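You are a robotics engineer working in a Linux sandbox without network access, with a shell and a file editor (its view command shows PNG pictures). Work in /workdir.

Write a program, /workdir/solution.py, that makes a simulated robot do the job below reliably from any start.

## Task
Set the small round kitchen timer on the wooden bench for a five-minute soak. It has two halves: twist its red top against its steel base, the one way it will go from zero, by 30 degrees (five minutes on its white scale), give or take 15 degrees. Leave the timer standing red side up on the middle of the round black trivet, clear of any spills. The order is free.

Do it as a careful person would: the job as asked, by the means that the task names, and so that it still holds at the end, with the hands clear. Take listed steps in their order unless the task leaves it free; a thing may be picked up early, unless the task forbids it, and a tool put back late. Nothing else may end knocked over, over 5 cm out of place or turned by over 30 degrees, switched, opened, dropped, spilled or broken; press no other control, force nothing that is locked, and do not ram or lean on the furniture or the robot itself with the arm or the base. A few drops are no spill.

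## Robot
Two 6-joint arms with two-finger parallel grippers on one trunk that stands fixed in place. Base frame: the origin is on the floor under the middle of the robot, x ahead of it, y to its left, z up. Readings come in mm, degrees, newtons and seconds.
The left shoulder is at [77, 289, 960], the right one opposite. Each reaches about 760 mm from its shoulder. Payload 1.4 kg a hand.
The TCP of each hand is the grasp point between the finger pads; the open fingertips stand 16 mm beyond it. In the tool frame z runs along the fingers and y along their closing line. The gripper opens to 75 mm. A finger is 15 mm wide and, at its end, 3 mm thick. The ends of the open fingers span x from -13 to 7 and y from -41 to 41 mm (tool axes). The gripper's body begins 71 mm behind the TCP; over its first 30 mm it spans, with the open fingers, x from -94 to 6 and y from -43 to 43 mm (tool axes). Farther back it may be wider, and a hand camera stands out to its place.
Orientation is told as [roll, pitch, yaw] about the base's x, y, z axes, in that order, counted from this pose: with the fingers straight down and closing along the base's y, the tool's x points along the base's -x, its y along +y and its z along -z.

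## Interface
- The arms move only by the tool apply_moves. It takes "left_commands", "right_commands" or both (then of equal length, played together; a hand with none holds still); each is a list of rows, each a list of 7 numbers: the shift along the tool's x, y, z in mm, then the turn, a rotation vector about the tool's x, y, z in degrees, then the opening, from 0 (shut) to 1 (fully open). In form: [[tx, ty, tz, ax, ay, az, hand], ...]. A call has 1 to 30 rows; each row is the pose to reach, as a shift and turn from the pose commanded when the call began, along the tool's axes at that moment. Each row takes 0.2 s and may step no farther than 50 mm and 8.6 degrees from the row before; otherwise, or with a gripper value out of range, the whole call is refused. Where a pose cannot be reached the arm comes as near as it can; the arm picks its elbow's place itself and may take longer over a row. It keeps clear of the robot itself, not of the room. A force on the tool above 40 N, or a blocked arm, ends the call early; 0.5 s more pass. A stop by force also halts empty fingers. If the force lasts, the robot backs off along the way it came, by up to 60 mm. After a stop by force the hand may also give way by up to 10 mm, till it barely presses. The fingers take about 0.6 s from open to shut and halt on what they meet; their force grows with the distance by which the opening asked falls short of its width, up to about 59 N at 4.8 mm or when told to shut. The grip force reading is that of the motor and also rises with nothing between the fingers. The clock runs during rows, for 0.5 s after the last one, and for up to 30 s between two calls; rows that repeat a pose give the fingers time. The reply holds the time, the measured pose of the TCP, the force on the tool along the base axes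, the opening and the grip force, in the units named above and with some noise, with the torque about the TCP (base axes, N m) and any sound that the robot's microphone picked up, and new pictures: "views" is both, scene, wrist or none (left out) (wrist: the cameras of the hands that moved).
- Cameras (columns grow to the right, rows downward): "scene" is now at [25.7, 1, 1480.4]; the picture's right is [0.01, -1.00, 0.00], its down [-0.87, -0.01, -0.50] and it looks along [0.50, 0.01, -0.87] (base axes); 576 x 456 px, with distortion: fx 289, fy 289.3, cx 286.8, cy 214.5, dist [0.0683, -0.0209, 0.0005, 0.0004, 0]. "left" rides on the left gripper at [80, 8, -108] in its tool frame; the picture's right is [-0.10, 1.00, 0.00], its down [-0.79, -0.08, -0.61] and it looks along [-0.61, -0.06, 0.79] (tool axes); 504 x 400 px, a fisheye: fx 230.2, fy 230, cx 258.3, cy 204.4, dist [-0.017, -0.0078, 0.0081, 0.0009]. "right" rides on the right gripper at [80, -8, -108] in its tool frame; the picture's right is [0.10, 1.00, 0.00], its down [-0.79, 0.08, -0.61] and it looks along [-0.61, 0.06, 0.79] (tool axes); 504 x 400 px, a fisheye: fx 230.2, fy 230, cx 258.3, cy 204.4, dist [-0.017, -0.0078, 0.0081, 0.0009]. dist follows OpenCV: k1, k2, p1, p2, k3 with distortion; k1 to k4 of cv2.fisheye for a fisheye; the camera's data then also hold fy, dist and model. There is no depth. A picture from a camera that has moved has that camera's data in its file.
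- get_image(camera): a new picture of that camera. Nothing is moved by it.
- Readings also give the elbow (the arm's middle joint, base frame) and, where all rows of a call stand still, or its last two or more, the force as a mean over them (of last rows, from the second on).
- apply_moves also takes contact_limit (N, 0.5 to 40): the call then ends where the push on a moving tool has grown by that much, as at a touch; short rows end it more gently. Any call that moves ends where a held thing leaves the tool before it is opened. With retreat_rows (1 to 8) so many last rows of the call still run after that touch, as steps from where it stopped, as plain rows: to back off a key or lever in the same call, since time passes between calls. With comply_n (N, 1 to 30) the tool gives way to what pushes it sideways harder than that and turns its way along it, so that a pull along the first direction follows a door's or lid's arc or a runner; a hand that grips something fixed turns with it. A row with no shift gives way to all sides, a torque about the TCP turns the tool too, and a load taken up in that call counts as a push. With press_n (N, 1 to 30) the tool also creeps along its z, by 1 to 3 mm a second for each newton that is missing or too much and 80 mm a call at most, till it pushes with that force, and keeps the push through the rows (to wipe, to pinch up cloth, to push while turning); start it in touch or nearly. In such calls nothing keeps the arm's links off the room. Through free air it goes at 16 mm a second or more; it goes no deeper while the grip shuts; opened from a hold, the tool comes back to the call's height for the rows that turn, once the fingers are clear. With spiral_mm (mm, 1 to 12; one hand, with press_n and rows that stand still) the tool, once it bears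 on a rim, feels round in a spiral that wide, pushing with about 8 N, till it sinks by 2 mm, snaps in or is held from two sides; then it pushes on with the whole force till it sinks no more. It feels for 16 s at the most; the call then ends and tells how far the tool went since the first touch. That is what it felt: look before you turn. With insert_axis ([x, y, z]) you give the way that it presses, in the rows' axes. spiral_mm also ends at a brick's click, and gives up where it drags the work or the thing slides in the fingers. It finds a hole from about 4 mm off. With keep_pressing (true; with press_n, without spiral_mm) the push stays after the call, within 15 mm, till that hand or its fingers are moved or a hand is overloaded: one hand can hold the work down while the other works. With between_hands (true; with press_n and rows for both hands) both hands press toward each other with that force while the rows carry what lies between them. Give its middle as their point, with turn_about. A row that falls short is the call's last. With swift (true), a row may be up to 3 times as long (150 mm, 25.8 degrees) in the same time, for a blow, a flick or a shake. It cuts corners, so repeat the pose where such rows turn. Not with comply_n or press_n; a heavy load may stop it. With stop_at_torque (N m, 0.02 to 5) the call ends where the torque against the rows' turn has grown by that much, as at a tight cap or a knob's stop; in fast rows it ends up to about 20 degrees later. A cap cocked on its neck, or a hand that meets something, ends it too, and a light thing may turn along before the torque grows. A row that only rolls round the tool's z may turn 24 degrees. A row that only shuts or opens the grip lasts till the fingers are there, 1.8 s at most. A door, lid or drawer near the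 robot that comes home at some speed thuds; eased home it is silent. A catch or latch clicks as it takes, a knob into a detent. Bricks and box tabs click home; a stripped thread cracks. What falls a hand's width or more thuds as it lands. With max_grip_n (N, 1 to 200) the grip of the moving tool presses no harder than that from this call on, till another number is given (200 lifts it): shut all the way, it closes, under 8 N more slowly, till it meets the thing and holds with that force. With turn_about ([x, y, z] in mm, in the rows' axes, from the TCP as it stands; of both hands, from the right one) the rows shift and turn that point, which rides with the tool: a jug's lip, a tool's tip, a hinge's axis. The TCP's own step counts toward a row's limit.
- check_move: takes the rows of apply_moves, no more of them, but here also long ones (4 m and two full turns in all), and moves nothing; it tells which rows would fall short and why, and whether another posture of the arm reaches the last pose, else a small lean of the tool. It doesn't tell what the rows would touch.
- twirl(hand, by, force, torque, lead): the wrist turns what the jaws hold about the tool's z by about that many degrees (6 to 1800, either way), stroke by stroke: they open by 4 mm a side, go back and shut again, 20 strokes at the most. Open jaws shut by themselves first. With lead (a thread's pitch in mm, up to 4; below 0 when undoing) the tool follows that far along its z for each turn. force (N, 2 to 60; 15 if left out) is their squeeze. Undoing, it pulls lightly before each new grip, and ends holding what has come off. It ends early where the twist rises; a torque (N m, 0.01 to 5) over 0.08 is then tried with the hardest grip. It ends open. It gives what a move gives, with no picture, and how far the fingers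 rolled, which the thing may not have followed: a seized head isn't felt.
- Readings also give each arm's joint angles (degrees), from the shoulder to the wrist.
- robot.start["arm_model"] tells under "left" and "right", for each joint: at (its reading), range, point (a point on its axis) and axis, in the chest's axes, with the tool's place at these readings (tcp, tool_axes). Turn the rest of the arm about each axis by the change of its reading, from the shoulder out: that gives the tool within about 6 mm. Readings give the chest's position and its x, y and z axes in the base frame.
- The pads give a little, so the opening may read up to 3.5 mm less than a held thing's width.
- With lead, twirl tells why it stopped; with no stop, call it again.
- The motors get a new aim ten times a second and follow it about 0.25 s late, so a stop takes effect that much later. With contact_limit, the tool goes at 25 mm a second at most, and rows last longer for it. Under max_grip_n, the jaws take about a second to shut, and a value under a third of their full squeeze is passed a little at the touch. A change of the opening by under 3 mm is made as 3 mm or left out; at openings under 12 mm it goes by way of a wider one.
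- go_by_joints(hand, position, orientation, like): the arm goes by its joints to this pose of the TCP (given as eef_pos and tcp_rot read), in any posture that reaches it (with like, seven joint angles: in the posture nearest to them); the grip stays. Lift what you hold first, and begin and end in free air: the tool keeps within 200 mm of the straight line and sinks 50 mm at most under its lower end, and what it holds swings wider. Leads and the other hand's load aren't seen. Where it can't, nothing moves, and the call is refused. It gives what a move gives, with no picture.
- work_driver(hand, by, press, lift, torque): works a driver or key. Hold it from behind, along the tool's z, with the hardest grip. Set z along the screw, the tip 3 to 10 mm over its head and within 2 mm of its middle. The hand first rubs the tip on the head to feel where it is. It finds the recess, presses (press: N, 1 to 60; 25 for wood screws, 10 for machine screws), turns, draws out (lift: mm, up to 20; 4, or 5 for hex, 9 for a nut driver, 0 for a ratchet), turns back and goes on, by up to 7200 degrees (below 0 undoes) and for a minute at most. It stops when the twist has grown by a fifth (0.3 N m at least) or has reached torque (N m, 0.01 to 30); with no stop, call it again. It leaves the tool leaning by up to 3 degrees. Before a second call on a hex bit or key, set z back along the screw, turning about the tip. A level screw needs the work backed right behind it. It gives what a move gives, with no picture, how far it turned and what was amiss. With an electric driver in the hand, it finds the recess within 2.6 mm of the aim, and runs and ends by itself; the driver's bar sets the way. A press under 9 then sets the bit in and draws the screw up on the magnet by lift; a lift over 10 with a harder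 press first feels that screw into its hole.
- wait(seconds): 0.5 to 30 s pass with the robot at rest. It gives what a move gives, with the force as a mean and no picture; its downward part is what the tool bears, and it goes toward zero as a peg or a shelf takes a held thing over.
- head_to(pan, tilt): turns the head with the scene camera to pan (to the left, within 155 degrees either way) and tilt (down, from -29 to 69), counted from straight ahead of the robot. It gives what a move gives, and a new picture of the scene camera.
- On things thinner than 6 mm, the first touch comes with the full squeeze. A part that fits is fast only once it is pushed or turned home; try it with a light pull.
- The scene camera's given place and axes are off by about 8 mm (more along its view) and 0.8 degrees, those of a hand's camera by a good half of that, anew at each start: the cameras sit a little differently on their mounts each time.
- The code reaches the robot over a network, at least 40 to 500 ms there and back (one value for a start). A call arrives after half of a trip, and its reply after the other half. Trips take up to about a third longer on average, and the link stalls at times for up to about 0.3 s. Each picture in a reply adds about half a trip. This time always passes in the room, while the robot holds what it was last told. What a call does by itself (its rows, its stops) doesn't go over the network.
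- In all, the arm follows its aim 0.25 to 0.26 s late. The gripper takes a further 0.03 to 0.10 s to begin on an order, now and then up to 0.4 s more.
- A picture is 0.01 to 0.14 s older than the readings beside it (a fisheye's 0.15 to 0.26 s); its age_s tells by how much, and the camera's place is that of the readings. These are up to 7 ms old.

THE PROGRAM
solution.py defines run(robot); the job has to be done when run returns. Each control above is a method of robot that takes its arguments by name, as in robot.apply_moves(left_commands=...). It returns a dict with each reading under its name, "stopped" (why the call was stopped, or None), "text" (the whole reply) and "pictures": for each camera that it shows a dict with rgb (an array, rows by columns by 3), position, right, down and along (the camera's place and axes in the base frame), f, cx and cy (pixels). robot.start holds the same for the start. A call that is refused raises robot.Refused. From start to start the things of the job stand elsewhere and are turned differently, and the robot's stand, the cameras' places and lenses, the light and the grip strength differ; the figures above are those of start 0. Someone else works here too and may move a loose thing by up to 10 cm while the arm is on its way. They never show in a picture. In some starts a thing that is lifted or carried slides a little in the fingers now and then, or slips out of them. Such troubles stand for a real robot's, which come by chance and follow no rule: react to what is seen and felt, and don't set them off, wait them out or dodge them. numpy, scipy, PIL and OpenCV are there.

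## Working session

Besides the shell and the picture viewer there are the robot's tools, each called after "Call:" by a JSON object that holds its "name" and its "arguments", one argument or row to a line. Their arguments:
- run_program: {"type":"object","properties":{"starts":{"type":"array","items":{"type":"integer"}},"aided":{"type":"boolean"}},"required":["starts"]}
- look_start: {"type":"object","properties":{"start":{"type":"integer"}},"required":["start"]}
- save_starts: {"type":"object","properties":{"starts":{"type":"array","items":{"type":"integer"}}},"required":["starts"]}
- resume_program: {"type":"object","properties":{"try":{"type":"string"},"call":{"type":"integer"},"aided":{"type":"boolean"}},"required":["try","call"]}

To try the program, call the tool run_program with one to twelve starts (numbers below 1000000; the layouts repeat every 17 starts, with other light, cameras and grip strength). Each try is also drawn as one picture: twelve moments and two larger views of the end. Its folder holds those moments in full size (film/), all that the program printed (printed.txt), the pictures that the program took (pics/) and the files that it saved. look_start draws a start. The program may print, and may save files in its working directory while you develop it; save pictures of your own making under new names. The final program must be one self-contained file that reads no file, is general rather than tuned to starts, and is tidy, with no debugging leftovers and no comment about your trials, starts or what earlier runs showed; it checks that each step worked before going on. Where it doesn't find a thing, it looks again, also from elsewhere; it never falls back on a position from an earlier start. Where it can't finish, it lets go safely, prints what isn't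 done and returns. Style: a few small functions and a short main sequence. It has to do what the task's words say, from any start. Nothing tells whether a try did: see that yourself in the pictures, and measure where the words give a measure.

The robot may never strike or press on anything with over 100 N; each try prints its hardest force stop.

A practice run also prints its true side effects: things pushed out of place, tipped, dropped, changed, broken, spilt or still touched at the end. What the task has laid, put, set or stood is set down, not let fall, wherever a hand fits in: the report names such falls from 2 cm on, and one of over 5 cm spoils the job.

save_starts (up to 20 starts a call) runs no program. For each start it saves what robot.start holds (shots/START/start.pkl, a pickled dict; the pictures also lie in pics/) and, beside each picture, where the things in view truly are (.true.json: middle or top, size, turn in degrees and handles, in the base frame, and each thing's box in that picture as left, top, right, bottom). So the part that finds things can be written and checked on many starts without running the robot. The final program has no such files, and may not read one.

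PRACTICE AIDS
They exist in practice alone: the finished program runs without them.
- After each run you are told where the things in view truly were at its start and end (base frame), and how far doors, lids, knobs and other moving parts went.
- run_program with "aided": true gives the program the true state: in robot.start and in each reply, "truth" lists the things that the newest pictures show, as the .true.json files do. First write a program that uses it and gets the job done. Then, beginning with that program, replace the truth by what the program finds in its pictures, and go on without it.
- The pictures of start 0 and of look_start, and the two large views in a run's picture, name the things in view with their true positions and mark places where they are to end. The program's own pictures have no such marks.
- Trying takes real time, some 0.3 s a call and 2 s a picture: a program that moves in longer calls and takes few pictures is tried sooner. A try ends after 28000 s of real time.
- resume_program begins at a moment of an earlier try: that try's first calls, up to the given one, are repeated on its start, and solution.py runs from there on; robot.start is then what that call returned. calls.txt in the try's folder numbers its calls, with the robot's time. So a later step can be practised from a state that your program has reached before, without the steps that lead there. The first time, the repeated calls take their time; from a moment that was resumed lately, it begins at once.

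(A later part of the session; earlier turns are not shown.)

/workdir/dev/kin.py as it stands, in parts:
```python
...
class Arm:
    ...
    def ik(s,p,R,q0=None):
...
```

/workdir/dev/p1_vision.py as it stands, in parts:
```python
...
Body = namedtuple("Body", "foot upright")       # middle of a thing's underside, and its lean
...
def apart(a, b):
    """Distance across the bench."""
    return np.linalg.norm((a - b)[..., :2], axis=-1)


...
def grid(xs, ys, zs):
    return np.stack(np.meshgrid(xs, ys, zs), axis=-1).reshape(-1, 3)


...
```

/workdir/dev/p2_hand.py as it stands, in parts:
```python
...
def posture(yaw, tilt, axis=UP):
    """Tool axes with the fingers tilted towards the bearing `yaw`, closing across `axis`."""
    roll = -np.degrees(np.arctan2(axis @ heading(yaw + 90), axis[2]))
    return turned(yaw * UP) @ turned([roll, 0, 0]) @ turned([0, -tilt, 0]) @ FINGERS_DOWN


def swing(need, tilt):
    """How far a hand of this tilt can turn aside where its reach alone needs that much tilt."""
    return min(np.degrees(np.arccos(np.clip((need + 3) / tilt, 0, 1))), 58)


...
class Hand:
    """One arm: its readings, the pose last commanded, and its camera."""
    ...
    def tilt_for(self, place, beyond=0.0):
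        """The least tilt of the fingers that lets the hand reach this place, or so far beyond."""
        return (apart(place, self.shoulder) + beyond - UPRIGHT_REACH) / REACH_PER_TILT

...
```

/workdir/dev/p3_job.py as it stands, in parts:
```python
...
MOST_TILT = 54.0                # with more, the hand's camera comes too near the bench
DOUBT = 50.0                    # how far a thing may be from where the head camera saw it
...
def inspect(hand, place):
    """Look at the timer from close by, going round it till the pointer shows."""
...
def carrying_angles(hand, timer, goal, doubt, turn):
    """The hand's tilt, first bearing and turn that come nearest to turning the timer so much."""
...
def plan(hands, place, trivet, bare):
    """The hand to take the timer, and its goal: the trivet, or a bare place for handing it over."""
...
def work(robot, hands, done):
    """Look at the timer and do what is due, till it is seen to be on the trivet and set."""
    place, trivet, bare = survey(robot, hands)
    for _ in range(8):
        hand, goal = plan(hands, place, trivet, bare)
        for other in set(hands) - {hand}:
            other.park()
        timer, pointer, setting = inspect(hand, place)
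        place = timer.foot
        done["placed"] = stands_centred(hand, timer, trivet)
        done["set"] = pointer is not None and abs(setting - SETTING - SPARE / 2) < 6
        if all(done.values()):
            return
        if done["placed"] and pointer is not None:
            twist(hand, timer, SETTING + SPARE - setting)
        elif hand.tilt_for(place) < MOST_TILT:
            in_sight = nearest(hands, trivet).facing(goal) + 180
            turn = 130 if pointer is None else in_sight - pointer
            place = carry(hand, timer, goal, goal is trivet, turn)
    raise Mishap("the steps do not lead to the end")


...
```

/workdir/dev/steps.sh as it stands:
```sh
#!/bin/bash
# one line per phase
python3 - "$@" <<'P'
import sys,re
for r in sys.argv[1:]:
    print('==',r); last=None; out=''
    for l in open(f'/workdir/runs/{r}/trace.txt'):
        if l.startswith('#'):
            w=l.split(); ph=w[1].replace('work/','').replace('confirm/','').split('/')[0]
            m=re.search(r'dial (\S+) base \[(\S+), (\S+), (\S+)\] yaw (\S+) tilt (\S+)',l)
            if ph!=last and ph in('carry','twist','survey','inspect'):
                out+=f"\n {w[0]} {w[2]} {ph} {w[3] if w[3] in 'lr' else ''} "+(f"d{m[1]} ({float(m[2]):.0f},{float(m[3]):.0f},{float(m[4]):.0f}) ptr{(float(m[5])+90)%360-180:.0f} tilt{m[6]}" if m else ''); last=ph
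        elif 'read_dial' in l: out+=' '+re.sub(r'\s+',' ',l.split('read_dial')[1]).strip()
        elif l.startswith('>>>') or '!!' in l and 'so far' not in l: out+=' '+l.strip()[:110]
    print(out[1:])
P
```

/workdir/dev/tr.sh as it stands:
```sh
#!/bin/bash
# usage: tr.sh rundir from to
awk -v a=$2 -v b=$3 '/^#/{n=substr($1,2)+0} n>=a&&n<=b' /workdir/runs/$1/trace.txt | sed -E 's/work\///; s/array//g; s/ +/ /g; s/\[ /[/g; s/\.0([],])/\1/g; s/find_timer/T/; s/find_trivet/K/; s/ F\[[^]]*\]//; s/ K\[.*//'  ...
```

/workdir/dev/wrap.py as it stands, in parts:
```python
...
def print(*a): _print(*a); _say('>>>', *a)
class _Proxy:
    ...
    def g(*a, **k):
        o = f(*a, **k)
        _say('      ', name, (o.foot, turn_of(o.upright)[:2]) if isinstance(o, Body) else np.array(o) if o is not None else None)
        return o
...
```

Call:
{"name": "run_program", "arguments": {
  "starts": [34],
  "aided": true
}}

```text
start 34: the program ran to its end; ended at 184 s after 88 calls; force stops 0; side effects: none; picture: runs/021_start34/film.png
truly, at the start (base frame, mm): dial middle [380.0, 21.0, 788.0], turned to 0.0 degrees (shut 0.0, open 355.0); kitchen timer middle [380.0, 21.0, 757.0], turned 91.0 degrees; trivet top [484.0, -146.0, 758.0], turned -77.0 degrees; trivet middle [484.0, -146.0, 749.0], turned -77.0 degrees; ladle middle [790.0, -170.0, 784.0], turned -178.0 degrees; hydrometer middle [775.0, -68.0, 747.0], turned 90.0 degrees
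truly, at the end (base frame, mm): dial middle [490.0, -144.0, 806.0], turned to 29.6 degrees (shut 0.0, open 355.0); kitchen timer middle [490.0, -144.0, 775.0], turned -130.0 degrees; trivet top [484.0, -146.0, 758.0], turned -77.0 degrees; trivet middle [484.0, -146.0, 749.0], turned -77.0 degrees
truly, parts that move: dial turns from 0 (shut) to 355 (open) degrees: 0 at the start, 0 to 30.8 on the way, 29.6 at the end
Trouble: the timer is not between the fingers
Trouble: the timer is not between the fingers
The timer is set to five minutes and stands on the middle of the trivet.
```

```bash
cd /workdir; dev/steps.sh 021_start34 | cut -c1-220; cp solution.py dev/sol_021.py
```

```text
== 021_start34
 #1 t3.1 survey l d0.0 (380,21,757) ptr1 tilt0
 #4 t11.8 inspect r d0.0 (380,21,757) ptr1 tilt0 None None None
 #11 t29.4 carry r d0.0 (380,21,757) ptr1 tilt0 !! stopped in row 4 (right hand): the held thing left the tool; the commanded pose is now the measured one >>> Trouble: the timer is not between the fingers
 #18 t42.0 survey r d1.0 (370,11,757) ptr-1 tilt0
 #23 t54.3 inspect r d1.0 (370,11,757) ptr-1 tilt0 None None None
 #30 t71.9 carry r d1.0 (370,11,757) ptr-1 tilt0 !! stopped in row 5 (right hand): the held thing left the tool; the commanded pose is now the measured one >>> Trouble: the timer is not between the fingers
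 #40 t88.4 survey r d0.5 (418,-60,768) ptr38 tilt25
 #45 t100.2 inspect r d0.5 (418,-60,768) ptr38 tilt25 None None None
 #53 t119.7 carry r d0.2 (437,15,757) ptr48 tilt0
 #73 t153.3 inspect r d2.1 (490,-144,775) ptr141 tilt0 [-215.2 3. ]
 #74 t155.3 twist r d1.9 (490,-144,775) ptr141 tilt0
 #86 t179.3 inspect r d30.1 (490,-144,775) ptr140 tilt0 [-216.4 30.7]
 #87 t183.0 survey r d29.8 (490,-144,775) ptr140 tilt0 >>> The timer is set to five minutes and stands on the middle of the trivet.
```

Call:
{"name": "run_program", "arguments": {
  "starts": [41,42,43,44,45,46,47,48,49,50,52,54],
  "aided": true
}}

```text
start 41: the program ran to its end; ended at 92 s after 49 calls; force stops 0; side effects: none; picture: runs/022_start41/film.png
truly, at the start (base frame, mm): dial middle [630.0, 198.0, 788.0], turned to 0.0 degrees (shut 0.0, open 355.0); kitchen timer middle [630.0, 198.0, 757.0], turned -62.0 degrees; trivet top [543.0, -64.0, 758.0], turned 154.0 degrees; trivet middle [543.0, -64.0, 749.0], turned 154.0 degrees
truly, at the end (base frame, mm): dial middle [549.0, -72.0, 806.0], turned to 30.3 degrees (shut 0.0, open 355.0); kitchen timer middle [549.0, -72.0, 775.0], turned -63.0 degrees; trivet top [543.0, -64.0, 758.0], turned 154.0 degrees
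truly, parts that move: dial turns from 0 (shut) to 355 (open) degrees: 0 at the start, 0 to 31.8 on the way, 30.3 at the end
The timer is set to five minutes and stands on the middle of the trivet.

start 42: the program ran to its end; ended at 134 s after 80 calls; force stops 0; side effects: none; picture: runs/022_start42/film.png
truly, at the start (base frame, mm): dial middle [572.0, 173.0, 788.0], turned to 0.0 degrees (shut 0.0, open 355.0); kitchen timer middle [572.0, 173.0, 757.0], turned -122.0 degrees; trivet top [544.0, -174.0, 758.0], turned -25.0 degrees; trivet middle [544.0, -174.0, 749.0], turned -25.0 degrees
truly, at the end (base frame, mm): dial middle [546.0, -178.0, 806.0], turned to 31.1 degrees (shut 0.0, open 355.0); kitchen timer middle [546.0, -178.0, 775.0], turned -76.0 degrees; trivet top [544.0, -174.0, 758.0], turned -25.0 degrees; trivet middle [544.0, -174.0, 749.0], turned -25.0 degrees
truly, parts that move: dial turns from 0 (shut) to 355 (open) degrees: 0 at the start, 0 to 32.3 on the way, 31.1 at the end
Trouble: the timer has been moved
The timer is set to five minutes and stands on the middle of the trivet.

start 43: the program ran to its end; ended at 123 s after 55 calls; force stops 0; side effects: none; picture: runs/022_start43/film.png
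truly, at the start (base frame, mm): dial middle [402.0, 188.0, 788.0], turned to 0.0 degrees (shut 0.0, open 355.0); kitchen timer middle [402.0, 188.0, 757.0], turned 133.0 degrees; trivet top [474.0, -29.0, 758.0], turned -97.0 degrees; trivet middle [474.0, -29.0, 749.0], turned -97.0 degrees; measuring jug middle [730.0, 210.0, 812.0], turned -90.0 degrees
truly, at the end (base frame, mm): dial middle [476.0, -31.0, 806.0], turned to 29.9 degrees (shut 0.0, open 355.0); kitchen timer middle [476.0, -31.0, 775.0], turned -161.0 degrees; trivet top [474.0, -29.0, 758.0], turned -97.0 degrees
truly, parts that move: dial turns from 0 (shut) to 355 (open) degrees: 0 at the start, 0 to 32.2 on the way, 29.9 at the end
The timer is set to five minutes and stands on the middle of the trivet.

start 44: the program ran to its end; ended at 97 s after 46 calls; force stops 0; side effects: none; picture: runs/022_start44/film.png
truly, at the start (base frame, mm): dial middle [424.0, 128.0, 788.0], turned to 0.0 degrees (shut 0.0, open 355.0); kitchen timer middle [424.0, 128.0, 757.0], turned -161.0 degrees; trivet top [443.0, -83.0, 758.0], turned -118.0 degrees; trivet middle [443.0, -83.0, 749.0], turned -118.0 degrees; ladle middle [790.0, -70.0, 784.0], turned -178.0 degrees; measuring jug middle [730.0, 260.0, 812.0], turned -90.0 degrees; hydrometer middle [775.0, 32.0, 747.0], turned 90.0 degrees
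truly, at the end (base frame, mm): dial middle [447.0, -85.0, 806.0], turned to 31.5 degrees (shut 0.0, open 355.0); kitchen timer middle [447.0, -85.0, 775.0], turned -97.0 degrees; trivet top [443.0, -83.0, 758.0], turned -118.0 degrees; trivet middle [443.0, -83.0, 749.0], turned -118.0 degrees
truly, parts that move: dial turns from 0 (shut) to 355 (open) degrees: 0 at the start, 0 to 32.9 on the way, 31.5 at the end
The timer is set to five minutes and stands on the middle of the trivet.

start 45: the program ran to its end; ended at 79 s after 45 calls; force stops 0; side effects: none; picture: runs/022_start45/film.png
truly, at the start (base frame, mm): dial middle [623.0, 30.0, 788.0], turned to 0.0 degrees (shut 0.0, open 355.0); kitchen timer middle [623.0, 30.0, 757.0], turned -28.0 degrees; trivet top [498.0, -148.0, 758.0], turned -149.0 degrees; trivet middle [498.0, -148.0, 749.0], turned -149.0 degrees; ladle middle [840.0, -170.0, 784.0], turned -178.0 degrees
truly, at the end (base frame, mm): dial middle [505.0, -148.0, 806.0], turned to 32.0 degrees (shut 0.0, open 355.0); kitchen timer middle [505.0, -148.0, 775.0], turned -73.0 degrees; trivet top [498.0, -148.0, 758.0], turned -149.0 degrees; trivet middle [498.0, -148.0, 749.0], turned -149.0 degrees
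truly, parts that move: dial turns from 0 (shut) to 355 (open) degrees: 0 at the start, 0 to 33.1 on the way, 32 at the end
The timer is set to five minutes and stands on the middle of the trivet.

start 46: the program ran to its end; ended at 122 s after 69 calls; force stops 0; side effects: none; picture: runs/022_start46/film.png
truly, at the start (base frame, mm): dial middle [572.0, 48.0, 788.0], turned to 0.0 degrees (shut 0.0, open 355.0); kitchen timer middle [572.0, 48.0, 757.0], turned -43.0 degrees; trivet top [484.0, -170.0, 758.0], turned -26.0 degrees; trivet middle [484.0, -170.0, 749.0], turned -26.0 degrees; measuring jug middle [730.0, 210.0, 812.0], turned -90.0 degrees; airlock middle [705.0, 34.0, 758.0], turned 90.0 degrees
truly, at the end (base frame, mm): dial middle [485.0, -170.0, 806.0], turned to 31.9 degrees (shut 0.0, open 355.0); kitchen timer middle [485.0, -170.0, 775.0], turned -71.0 degrees; trivet top [484.0, -170.0, 758.0], turned -26.0 degrees; trivet middle [484.0, -170.0, 749.0], turned -26.0 degrees
truly, parts that move: dial turns from 0 (shut) to 355 (open) degrees: 0 at the start, 0 to 33.3 on the way, 31.9 at the end
The timer is set to five minutes and stands on the middle of the trivet.

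start 47: the program ran to its end; ended at 74 s after 45 calls; force stops 0; side effects: none; picture: runs/022_start47/film.png
truly, at the start (base frame, mm): dial middle [558.0, -19.0, 788.0], turned to 0.0 degrees (shut 0.0, open 355.0); kitchen timer middle [558.0, -19.0, 757.0], turned -25.0 degrees; trivet top [553.0, -224.0, 758.0], turned -176.0 degrees; trivet middle [553.0, -224.0, 749.0], turned -176.0 degrees
truly, at the end (base frame, mm): dial middle [556.0, -224.0, 806.0], turned to 31.0 degrees (shut 0.0, open 355.0); kitchen timer middle [556.0, -224.0, 775.0], turned -81.0 degrees; trivet top [553.0, -224.0, 758.0], turned -176.0 degrees; trivet middle [553.0, -224.0, 749.0], turned -176.0 degrees
truly, parts that move: dial turns from 0 (shut) to 355 (open) degrees: 0 at the start, 0 to 32.3 on the way, 31 at the end
The timer is set to five minutes and stands on the middle of the trivet.

start 48: the program ran to its end; ended at 149 s after 82 calls; force stops 0; side effects: none; picture: runs/022_start48/film.png
truly, at the start (base frame, mm): dial middle [589.0, 265.0, 788.0], turned to 0.0 degrees (shut 0.0, open 355.0); kitchen timer middle [589.0, 265.0, 757.0], turned 105.0 degrees; trivet top [543.0, -51.0, 758.0], turned 22.0 degrees; trivet middle [543.0, -51.0, 749.0], turned 22.0 degrees
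truly, at the end (base frame, mm): dial middle [547.0, -49.0, 806.0], turned to 32.1 degrees (shut 0.0, open 355.0); kitchen timer middle [547.0, -49.0, 775.0], turned -125.0 degrees; trivet top [543.0, -51.0, 758.0], turned 22.0 degrees
truly, parts that move: dial turns from 0 (shut) to 355 (open) degrees: 0 at the start, 0 to 34.2 on the way, 32.1 at the end; kitchen scale tare button slides from 0 (shut) to 2 (open) mm: -0 at the start, -0 to -0 on the way, -0 at the end
The timer is set to five minutes and stands on the middle of the trivet.

start 49: the program ran to its end; ended at 113 s after 57 calls; force stops 0; side effects: none; picture: runs/022_start49/film.png
truly, at the start (base frame, mm): dial middle [532.0, 205.0, 788.0], turned to 0.0 degrees (shut 0.0, open 355.0); kitchen timer middle [532.0, 205.0, 757.0], turned -78.0 degrees; trivet top [544.0, 13.0, 758.0], turned -133.0 degrees; trivet middle [544.0, 13.0, 749.0], turned -133.0 degrees
truly, at the end (base frame, mm): dial middle [548.0, 8.0, 806.0], turned to 31.1 degrees (shut 0.0, open 355.0); kitchen timer middle [548.0, 8.0, 775.0], turned -122.0 degrees; trivet top [544.0, 13.0, 758.0], turned -133.0 degrees
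truly, parts that move: dial turns from 0 (shut) to 355 (open) degrees: 0 at the start, 0 to 32.5 on the way, 31.1 at the end; kitchen scale tare button slides from 0 (shut) to 2 (open) mm: -0 at the start, -0 to -0 on the way, -0 at the end
Trouble: the timer is not between the fingers
The timer is set to five minutes and stands on the middle of the trivet.

start 50: the program ran to its end; ended at 218 s after 99 calls; force stops 0; side effects: none; picture: runs/022_start50/film.png
truly, at the start (base frame, mm): dial middle [486.0, 108.0, 788.0], turned to 0.0 degrees (shut 0.0, open 355.0); kitchen timer middle [486.0, 108.0, 757.0], turned 129.0 degrees; trivet top [517.0, -138.0, 758.0], turned -160.0 degrees; trivet middle [517.0, -138.0, 749.0], turned -160.0 degrees
truly, at the end (base frame, mm): dial middle [520.0, -142.0, 806.0], turned to 32.3 degrees (shut 0.0, open 355.0); kitchen timer middle [520.0, -142.0, 775.0], turned -100.0 degrees; trivet top [517.0, -138.0, 758.0], turned -160.0 degrees; trivet middle [517.0, -138.0, 749.0], turned -160.0 degrees
truly, parts that move: dial turns from 0 (shut) to 355 (open) degrees: 0 at the start, 0 to 33.7 on the way, 32.3 at the end
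Trouble: the timer is not between the fingers
The timer is set to five minutes and stands on the middle of the trivet.

start 52: the program ran to its end; ended at 129 s after 69 calls; force stops 0; side effects: none; picture: runs/022_start52/film.png
truly, at the start (base frame, mm): dial middle [603.0, 133.0, 788.0], turned to 0.0 degrees (shut 0.0, open 355.0); kitchen timer middle [603.0, 133.0, 757.0], turned -163.0 degrees; trivet top [551.0, -78.0, 758.0], turned 29.0 degrees; trivet middle [551.0, -78.0, 749.0], turned 29.0 degrees
truly, at the end (base frame, mm): dial middle [556.0, -76.0, 806.0], turned to 30.4 degrees (shut 0.0, open 355.0); kitchen timer middle [556.0, -76.0, 775.0], turned -64.0 degrees; trivet top [551.0, -78.0, 758.0], turned 28.0 degrees
truly, parts that move: dial turns from 0 (shut) to 355 (open) degrees: 0 at the start, 0 to 32 on the way, 30.4 at the end
The timer is set to five minutes and stands on the middle of the trivet.

start 54: the program ran to its end; ended at 158 s after 80 calls; force stops 0; side effects: none; picture: runs/022_start54/film.png
truly, at the start (base frame, mm): dial middle [610.0, 210.0, 788.0], turned to 0.0 degrees (shut 0.0, open 355.0); kitchen timer middle [610.0, 210.0, 757.0], turned 65.0 degrees; trivet top [535.0, -89.0, 758.0], turned 126.0 degrees; trivet middle [535.0, -89.0, 749.0], turned 126.0 degrees
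truly, at the end (base frame, mm): dial middle [539.0, -87.0, 806.0], turned to 30.5 degrees (shut 0.0, open 355.0); kitchen timer middle [539.0, -87.0, 775.0], turned -169.0 degrees; trivet top [535.0, -89.0, 758.0], turned 126.0 degrees; trivet middle [535.0, -89.0, 749.0], turned 126.0 degrees
truly, parts that move: dial turns from 0 (shut) to 355 (open) degrees: 0 at the start, 0 to 32.9 on the way, 30.5 at the end; kitchen scale tare button slides from 0 (shut) to 2 (open) mm: -0 at the start, -0 to -0 on the way, -0 at the end
The timer is set to five minutes and stands on the middle of the trivet.
```

```bash
cd /workdir; dev/steps.sh 022_start50 022_start48 022_start43 022_start46 | cut -c1-170; python3 dev/tw.py '02*' | head -5; dev/tr.sh 021_start34 36 56 250 | cut -c1-230
```

```text
== 022_start50
 #1 t2.0 survey l d0.0 (486,108,757) ptr39 tilt0
 #4 t11.6 inspect r d0.0 (486,108,757) ptr39 tilt0 None None None
 #11 t27.0 carry r d0.0 (504,188,757) ptr34 tilt0
 #40 t83.8 inspect r d0.0 (519,-143,775) ptr78 tilt0 None None None
 #45 t98.5 carry r d0.0 (519,-143,775) ptr78 tilt0 !! stopped in row 3 (right hand): the held thing left the tool; the commanded pose is now the measured one >>> Trouble:
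 #53 t114.2 survey r d0.0 (506,-151,775) ptr81 tilt0
 #58 t126.3 inspect r d0.0 (506,-151,775) ptr81 tilt0 None None None
 #65 t145.9 carry r d0.0 (506,-151,775) ptr81 tilt0
 #83 t180.8 inspect r d0.0 (519,-141,775) ptr171 tilt0 [-190.8 -0.7]
 #84 t183.1 twist r d0.0 (519,-141,775) ptr171 tilt0
 #96 t209.5 inspect r d33.1 (520,-142,775) ptr170 tilt0 [-190.6 33.2]
 #98 t215.6 survey r d32.5 (520,-142,775) ptr170 tilt0 >>> The timer is set to five minutes and stands on the middle of the trivet.
== 022_start48
 #1 t1.2 survey l d0.0 (589,265,757) ptr15 tilt0
 #4 t9.0 inspect l d0.0 (589,265,757) ptr15 tilt0 None None None
 #11 t24.6 carry l d0.0 (538,253,757) ptr13 tilt0
 #33 t59.8 inspect r d0.0 (547,-52,775) ptr67 tilt0 None None None
 #40 t74.0 carry r d0.0 (547,-52,775) ptr67 tilt0
 #58 t100.9 inspect r d0.0 (547,-48,775) ptr146 tilt0 None None [142.1 -0.8]
 #63 t112.6 twist r d0.0 (547,-48,775) ptr146 tilt0
 #76 t135.3 inspect r d33.5 (547,-49,775) ptr145 tilt0 None None [141.3 31.3]
 #81 t148.1 survey r d32.2 (547,-49,775) ptr145 tilt0 >>> The timer is set to five minutes and stands on the middle of the trivet.
== 022_start43
 #1 t1.7 survey l d0.0 (402,188,757) ptr43 tilt0
 #4 t9.8 inspect l d0.0 (402,188,757) ptr43 tilt0 None None None
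 #11 t27.3 carry l d0.0 (402,188,757) ptr43 tilt0
 #30 t61.6 inspect r d0.0 (476,-31,775) ptr110 tilt0 None None [107.4 0.4]
 #37 t81.8 twist r d0.0 (476,-31,775) ptr110 tilt0
 #50 t107.5 inspect r d31.4 (476,-31,775) ptr109 tilt0 None None [106.2 29.4]
 #54 t121.8 survey r d30.0 (476,-31,775) ptr109 tilt0 >>> The timer is set to five minutes and stands on the middle of the trivet.
== 022_start46
 #1 t2.7 survey l d0.0 (572,48,757) ptr-133 tilt0
 #4 t11.5 inspect l d0.0 (572,48,757) ptr-133 tilt0 None [228.3 0.5]
 #10 t22.1 carry l d0.0 (572,48,757) ptr-133 tilt0
 #30 t55.9 inspect r d0.2 (491,27,757) ptr-145 tilt0 [-145. 0.3]
 #34 t62.4 carry r d0.2 (491,27,757) ptr-145 tilt0
 #53 t91.0 inspect r d0.3 (485,-170,775) ptr-161 tilt0 [-161.5 0.4]
 #54 t92.9 twist r d0.3 (485,-170,775) ptr-161 tilt0
 #66 t115.8 inspect r d32.6 (485,-170,775) ptr-161 tilt0 [-161.6 32.4]
 #68 t121.0 survey r d32.1 (485,-170,775) ptr-161 tilt0 >>> The timer is set to five minutes and stands on the middle of the trivet.
022_start42  #70  grip 55.2 tilt 18 hand   33 dial  32.2 base    0 F 13.2 w 60.7 True low 37.8
022_start50  #89  grip 55.1 tilt 15 hand   34 dial  33.7 base    0 F 13.0 w 60.7 True low 37.9
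022_start47  #33  grip 55.2 tilt 15 hand   32 dial  31.7 base   -1 F 14.9 w 60.7 True low 37.9
022_start43  #43  grip 55.6 tilt 15 hand   32 dial  32.2 base   -1 F 15.2 w 60.8 True low 38.3
020_start36  #44  grip 55.7 tilt 15 hand   34 dial  32.9 base    0 F 13.6 w 60.8 True low 38.4

#36 carry/lift t82.5 r p[359.2 3.2 810.5] r[-3. -25.6 -11.3] lag[-4. -6.8 -13.1] w60.6 dial 0.5 base [361, 0, 772] yaw 88.0 tilt 3
#37 carry/lift t83.7 r p[359.9 4.5 831.2] r[-2.8 -25.6 -11.4] lag[-3.3 -5.5 -12.2] w60.6 dial 0.5 base [362, 2, 792] yaw 88.0 tilt 3
#38 carry/travel t85.6 r p[402.5 -42.4 833.6] r[-0.4 -24.5 16. ] lag[-5.5 -3.3 -9.5] w60.6 dial 0.5 base [401, -42, 794] yaw 116.0 tilt 3
#39 carry/travel t87.3 r p[451.9 -87.9 840.9] r[-0.4 -27.9 43.7] lag[-3.1 2.5 0.8] w0.0 stopped in row 5 (right hand): the held thing left the tool; the commanded pose is now the measured one dial 0.5 base [418, -60, 768] yaw 128.
#40 survey/park/let_go t88.4 r p[451.8 -87.7 841. ] r[-0.4 -27.9 43.8] lag[-0.1 0.2 0.1] w0.0 dial 0.5 base [418, -60, 768] yaw 128.0 tilt 25
#41 park/let_go/set_opening t90.0 r p[451.7 -87.6 841. ] r[-0.4 -27.9 43.8] lag[-0.2 0.3 0.1] w75.1 dial 0.5 base [418, -60, 768] yaw 128.0 tilt 25
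#42 survey/park/let_go t91.8 r p[450.1 -88.2 892.7] r[-0.1 -27.1 43.7] lag[-1.6 -0.6 -8.3] w75.1 dial 0.5 base [418, -60, 768] yaw 128.0 tilt 25
#43 survey/park t95.0 r p[300.6 -379.6 999.2] r[0.3 -0.4 -0.3] lag[0.6 0.4 -0.8] w75.1 dial 0.5 base [418, -60, 768] yaw 128.0 tilt 25
#44 survey/overviews t96.3 dial 0.5 base [418, -60, 768] yaw 128.0 tilt 25 | T (([428.3, -45.6, 740. ]), ([-1.7, -4.4])) | K (([494.6, -143.3, 740. ]), ([1.5, -0.4]))
#45 inspect/hover t100.2 r p[425. -47.7 923.6] r[0.6 -29.6 34.2] lag[-3.3 -2.1 -0.4] w75.1 dial 0.5 base [418, -60, 768] yaw 128.0 tilt 25
#46 inspect/hover t102.2 r p[429.3 -44.5 889.4] r[0.7 -30.6 34.2] lag[1. 1.1 5.4] w75.1 dial 0.5 base [418, -60, 768] yaw 128.0 tilt 25 | T (([422.2, -61.2, 749.9]), ([-15.2, -16. ]))
#47 inspect/hover t104.0 r p[409.6 -45.8 886. ] r[-24. -28.2 45.2] lag[2.2 1.5 1. ] w75.1 dial 0.5 base [418, -60, 768] yaw 128.0 tilt 25
#48 inspect/hover t106.0 r p[408.9 -46.3 850. ] r[-24.1 -28.1 45.2] lag[1.5 1. 5. ] w75.1 dial 0.2 base [437, 15, 757] yaw 138.0 tilt 0 | T (([433. , 16.9, 739.3]), ([0.7, 0.4])) | read_dial None
#49 inspect/hover t109.3 r p[432.2 15.4 881.1] r[-0.2 -29.9 98.3] lag[-1.2 -0.8 2.8] w75.1 dial 0.2 base [437, 15, 757] yaw 138.0 tilt 0
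#50 inspect/hover t111.3 r p[433. 16.1 845.5] r[-0.3 -30. 98.4] lag[-0.4 -0.1 7.2] w75.1 dial 0.2 base [437, 15, 757] yaw 138.0 tilt 0 | T (([439.1, 19.5, 742.4]), ([3.3, 0.3])) | read_dial None
#51 inspect/hover t116.3 r p[439.4 15. 884. ] r[4.1 -30. -19.8] lag[-0. -1.4 2.7] w75.1 dial 0.2 base [437, 15, 757] yaw 138.0 tilt 0
#52 inspect/hover t118.4 r p[441.3 16.7 848.3] r[4.3 -30.1 -19.9] lag[1.9 0.3 7. ] w75.1 dial 0.2 base [437, 15, 757] yaw 138.0 tilt 0 | T (([432.9, 14.9, 740.3]), ([0.1, -0. ])) | read_dial None
#53 carry/grasp/hover t119.7 r p[434.1 12.8 883. ] r[0.6 -27.7 -18.1] lag[1.3 -2.1 3.7] w75.1 dial 0.2 base [437, 15, 757] yaw 138.0 tilt 0
#54 carry/grasp/hover t121.8 r p[434.6 14.6 846.9] r[0.6 -27.7 -18.1] lag[1.8 -0.3 7.6] w75.1 dial 0.2 base [437, 15, 757] yaw 138.0 tilt 0 | T (([432.3, 14.9, 739.5]), ([-0. , -0.1]))
#55 carry/grasp t123.5 r p[432.8 14.5 828.6] r[-0.1 -27. -17.7] lag[2.5 -0.7 7.8] w75.1 dial 0.2 base [437, 15, 757] yaw 138.0 tilt 0 | T (([432.1, 15.8, 740.9]), ([0.2, 0.3]))
#56 carry/grasp t125.3 r p[433.5 15.8 809.3] r[0. -27. -17.8] lag[3.5 -0.4 8.2] w75.1 dial 0.2 base [437, 15, 757] yaw 138.0 tilt 0 | T (([433. , 15.6, 740.9]), ([0.2, 0.2]))
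```

```bash
cd /workdir; cat dev/kin.py; cat dev/g1.py | head -40; python3 - <<'P'
import pickle,glob,numpy as np
np.set_printoptions(precision=1,suppress=True,linewidth=200)
log=pickle.load(open('runs/022_start41/log.pkl','rb')); m=log[0][2]['arm_model']['left']
for k in m: print(k,np.array(m[k]).tolist())
print(sorted({tuple(np.round(pickle.load(open(f,'rb'))[0][2]['chest position'])) for f in glob.glob('runs/022*/log.pkl')}))
P
```

```text
import numpy as np, pickle
from scipy.spatial.transform import Rotation as Rot
from scipy.optimize import least_squares
DOWN=np.diag([-1.,1.,-1.])
def rpy(r,p,y): return Rot.from_euler('xyz',[r,p,y],degrees=True).as_matrix()@DOWN
class Arm:
    def __init__(s,start,h):
        m=start['arm_model'][h]; s.idx=[0,1,3,4,5,6]
        s.at=np.array(m['at'])[s.idx]; s.rng=np.array(m['range'])[s.idx]
        s.pt=np.array(m['point'])[s.idx]+np.array(start['chest position']); s.ax=np.array(m['axis'])[s.idx]
        s.tcp=np.array(m['tcp'])+np.array(start['chest position']); s.R=np.array(m['tool_axes']).T
    def chain(s,q):
        R=np.eye(3); t=np.zeros(3); pts=[]; axs=[]
        for k in range(6):
            pts.append(R@s.pt[k]+t); axs.append(R@s.ax[k])
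            Rk=Rot.from_rotvec(s.ax[k]/np.linalg.norm(s.ax[k])*(q[k]-s.at[k]),degrees=True).as_matrix()
            t=t+R@(s.pt[k]-Rk@s.pt[k]); R=R@Rk
        return R@s.tcp+t,R@s.R,np.array(pts),np.array(axs)
    def ik(s,p,R,q0=None):
        q=np.array(s.at if q0 is None else q0,float)
        for it in range(60):
            pp,RR,pts,axs=s.chain(q)
            e=np.r_[p-pp,200*Rot.from_matrix(R@RR.T).as_rotvec()]
            if np.linalg.norm(e)<0.05: break
            J=np.vstack([np.cross(axs,pp-pts).T,200*axs.T])
            dq=np.degrees(np.linalg.solve(J.T@J+25*np.eye(6),J.T@e))
            q=np.clip(q+dq/max(1,abs(dq).max()/25),s.rng[:,0]-20,s.rng[:,1]+20)
        m=np.minimum(q-s.rng[:,0],s.rng[:,1]-q)
        return q,np.linalg.norm(e),m.min()
import sys,pickle; sys.path.insert(0,'dev')
from kin import Arm
exec(open('dev/p1_vision.py').read()+open('dev/p2_hand.py').read())
np.set_printoptions(precision=1,suppress=True,linewidth=200)
K=np.array([80,80,80,10,10,10.])
def wrench(arm,q,qc):
    p,R,pts,axs=arm.chain(q); J=np.vstack([np.cross(axs,p-pts).T/1000,axs.T])
    return np.linalg.solve(J.T,K*np.radians(qc-q))
for r,i in (('012_start15',30),('012_start6',32),('012_start2',63),('012_start14',36),('011_start28',63),('011_start26',122)):
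    log=pickle.load(open(f'runs/{r}/log.pkl','rb'))
    while 'set_opening' not in log[i][0]: i-=1
    n=log[i][3]['hand']; rep=log[i][2]
    class R: start=log[0][2]
    h=Hand(R,n); h.note(rep); arm=Arm(R.start,n); q=np.array(rep[n+'_joint angles'])[arm.idx]
    p,Rm,pts,axs=arm.chain(q)
    s,b=h.give(-17*UP)
    qc,e,m=arm.ik(p+s,b@Rm,q)
    lin=np.degrees(np.cross(axs,p-pts)@(-17*UP)/1000/K)
    p2,R2,_,_=arm.chain(q+lin)
    w=wrench(arm,q,qc)
    print(r,'tilt_for %.0f'%h.tilt_for(p),'q',q,'\n  bends',lin,'got',qc-q,'\n  F',w[:3],'M',(w[3:]*10).round(1),'shift',s,'exact',p2-p)
    for k in (1,2,3): print('    q',np.array(log[i+k][2][n+'_joint angles'])[arm.idx]-q,'F',log[i+k][2][n+'_contact_force'],log[i+k][2][n+'_moment'])
arm=Arm(R.start,'left')
for tilt in (0,15,25,35,45,50,55,60,65,70):
    o=[]
    for z in (794,812,840):
        for r in range(760,400,-2):
            q,e,m=arm.ik(np.array([60+r,300,z]),posture(0,tilt),[0,60,140,20,90,0])
            if e<1 and m>0: o.append(r); break
    print(tilt,o,q)
at [7.84, 16.31, 0.0, 88.2, 75.37, 89.98, 7.86]
range [[-148.0, 173.0], [-88.0, 118.0], [0.0, 0.0], [2.0, 175.0], [-88.0, 88.0], [2.0, 178.0], [-118.0, 118.0]]
point [[60.0, 300.0, -40.9], [79.8, 297.2, 0.0], [79.8, 297.2, 0.0], [153.3, 287.1, 253.4], [403.1, 252.7, 250.1], [442.4, 247.3, 176.2], [403.3, 252.7, 140.8]]
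axis [[0.0, 0.0, -1.0], [0.1364, 0.9907, 0.0], [0.0, 0.0, 0.0], [0.1364, 0.9907, 0.0], [0.1364, 0.9907, 0.0], [0.9906, -0.1364, 0.0021], [-0.002, 0.0006, 1.0]]
slides [False, False, False, False, False, False, False]
tcp [359.6, 252.6, 9.7]
tool_axes [[-1.0, -0.0003, -0.002], [-0.0003, 1.0, -0.0006], [0.002, -0.0006, -1.0]]
[(np.float64(-0.0), np.float64(0.0), np.float64(960.0))]
```

```bash
cd /workdir; cat > dev/feas.py <<'P'
import sys,pickle; sys.path.insert(0,'dev')
from kin import Arm
exec(open('dev/p1_vision.py').read()+open('dev/p2_hand.py').read())
np.set_printoptions(precision=0,suppress=True,linewidth=200)
st=pickle.load(open('runs/022_start41/log.pkl','rb'))[0][2]; arm=Arm(st,'left')
print('margin to joint limits (deg), X = unreachable; per cell: worst over z 794..930 for swing 0 / full swing')
for tilt in (15,27,35,45,54):
    row=''
    for r in (260,290,320,350,400,450,500,550,600,650,680):
        need=(r-455)/4.3
        if need>tilt-3: continue
        cell=[]
        for sw in (0,swing(need,tilt)):
            worst=99
            for z in (794,840,930):
                q,e,m=arm.ik(np.array([60+r,300,z]),posture(sw,tilt),[0,30,100,40,90,0])
                worst=min(worst,m if e<1 else -99)
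            cell.append('X' if worst==-99 else '%d'%worst)
        row+=' %d:%s'%(r,'/'.join(cell))
    print(tilt,row)
P
python3 dev/feas.py
```

```text
margin to joint limits (deg), X = unreachable; per cell: worst over z 794..930 for swing 0 / full swing
15  260:34/30 290:38/30 320:37/30 350:36/28 400:32/24 450:26/17 500:12/10
27  260:22/31 290:29/36 320:36/36 350:43/35 400:50/33 450:46/27 500:40/18 550:27/23
35  260:14/28 290:21/35 320:28/40 350:35/40 400:47/38 450:60/34 500:55/27 550:47/28
45  260:5/26 290:11/32 320:18/38 350:25/45 400:37/45 450:50/43 500:64/37 550:68/30 600:58/40
54  260:-2/25 290:3/30 320:10/35 350:17/36 400:29/37 450:42/38 500:55/38 550:65/39 600:65/45 650:52/38
```

```bash
cd /workdir; python3 - <<'P'
p='/workdir/dev/p3_job.py'; s=open(p).read()
s=s.replace('''        timer, pointer, setting = inspect(hand, place)
        place = timer.foot
''','''        timer, pointer, setting = inspect(hand, place)
        as_planned, place = apart(timer.foot, place) < DOUBT, timer.foot
''').replace("        elif hand.tilt_for(place) < MOST_TILT:","        elif as_planned and hand.tilt_for(place) < MOST_TILT:")
open(p,'w').write(s)
P
cat > dev/mc.py <<'P'
import sys,pickle,collections
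exec(open('dev/p1_vision.py').read()+open('dev/p2_hand.py').read()+open('dev/p3_job.py').read())
np.set_printoptions(precision=0,suppress=True,linewidth=200)
class R: start=pickle.load(open('runs/022_start41/log.pkl','rb'))[0][2]
H=[Hand(R,n) for n in('left','right')]; g=np.random.default_rng(0); cnt=collections.Counter(); bad=[]; tilts=[]
for k in range(4000):
    T=np.array([g.uniform(360,670),g.uniform(-60,330),740]); K=np.array([g.uniform(420,570),g.uniform(-240,30),740])
    if apart(T,K)<150: continue
    he=np.r_[g.normal(0,13,2),0]; E={h:np.r_[g.normal(0,9,2),0] for h in H}
    place,tr=T+he,K+he; bare=tr*[1,0,0]+grid(range(-20,61,10),range(-350,351,10),740); bare=bare[apart(bare,tr)>175]
    n=0; res='loop'; worst=0; near=999
    for it in range(8):
        h,goal=plan(H,place,tr,bare); seen=T+E[h]; ok=apart(seen,place)<DOUBT; place=seen
        if not(ok and h.tilt_for(place)<MOST_TILT): continue
        tilt,_,_=carrying_angles(h,Body(place,np.eye(3)),goal,DOUBT*(goal is tr),0); n+=1; worst=max(worst,tilt)
        if goal is tr: res='ok%d'%n if h.tilt_for(K+E[h])<tilt-2 else 'short'; break
        T=goal-E[h]; place=goal
    cnt[res]+=1; tilts.append(worst)
    if res[:2]!='ok': bad.append((res,T[:2],K[:2],he[:2]))
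print(cnt,np.percentile(tilts,[10,50,75,90,99]))
for b in bad[:10]: print(b)
P
python3 dev/mc.py
```

```text
Counter({'ok1': 2160, 'ok2': 1106, 'ok3': 1, 'loop': 1}) [27. 37. 44. 48. 54.]
('loop', array([663.,  31.]), array([ 520., -234.]), array([-6., -3.]))
```

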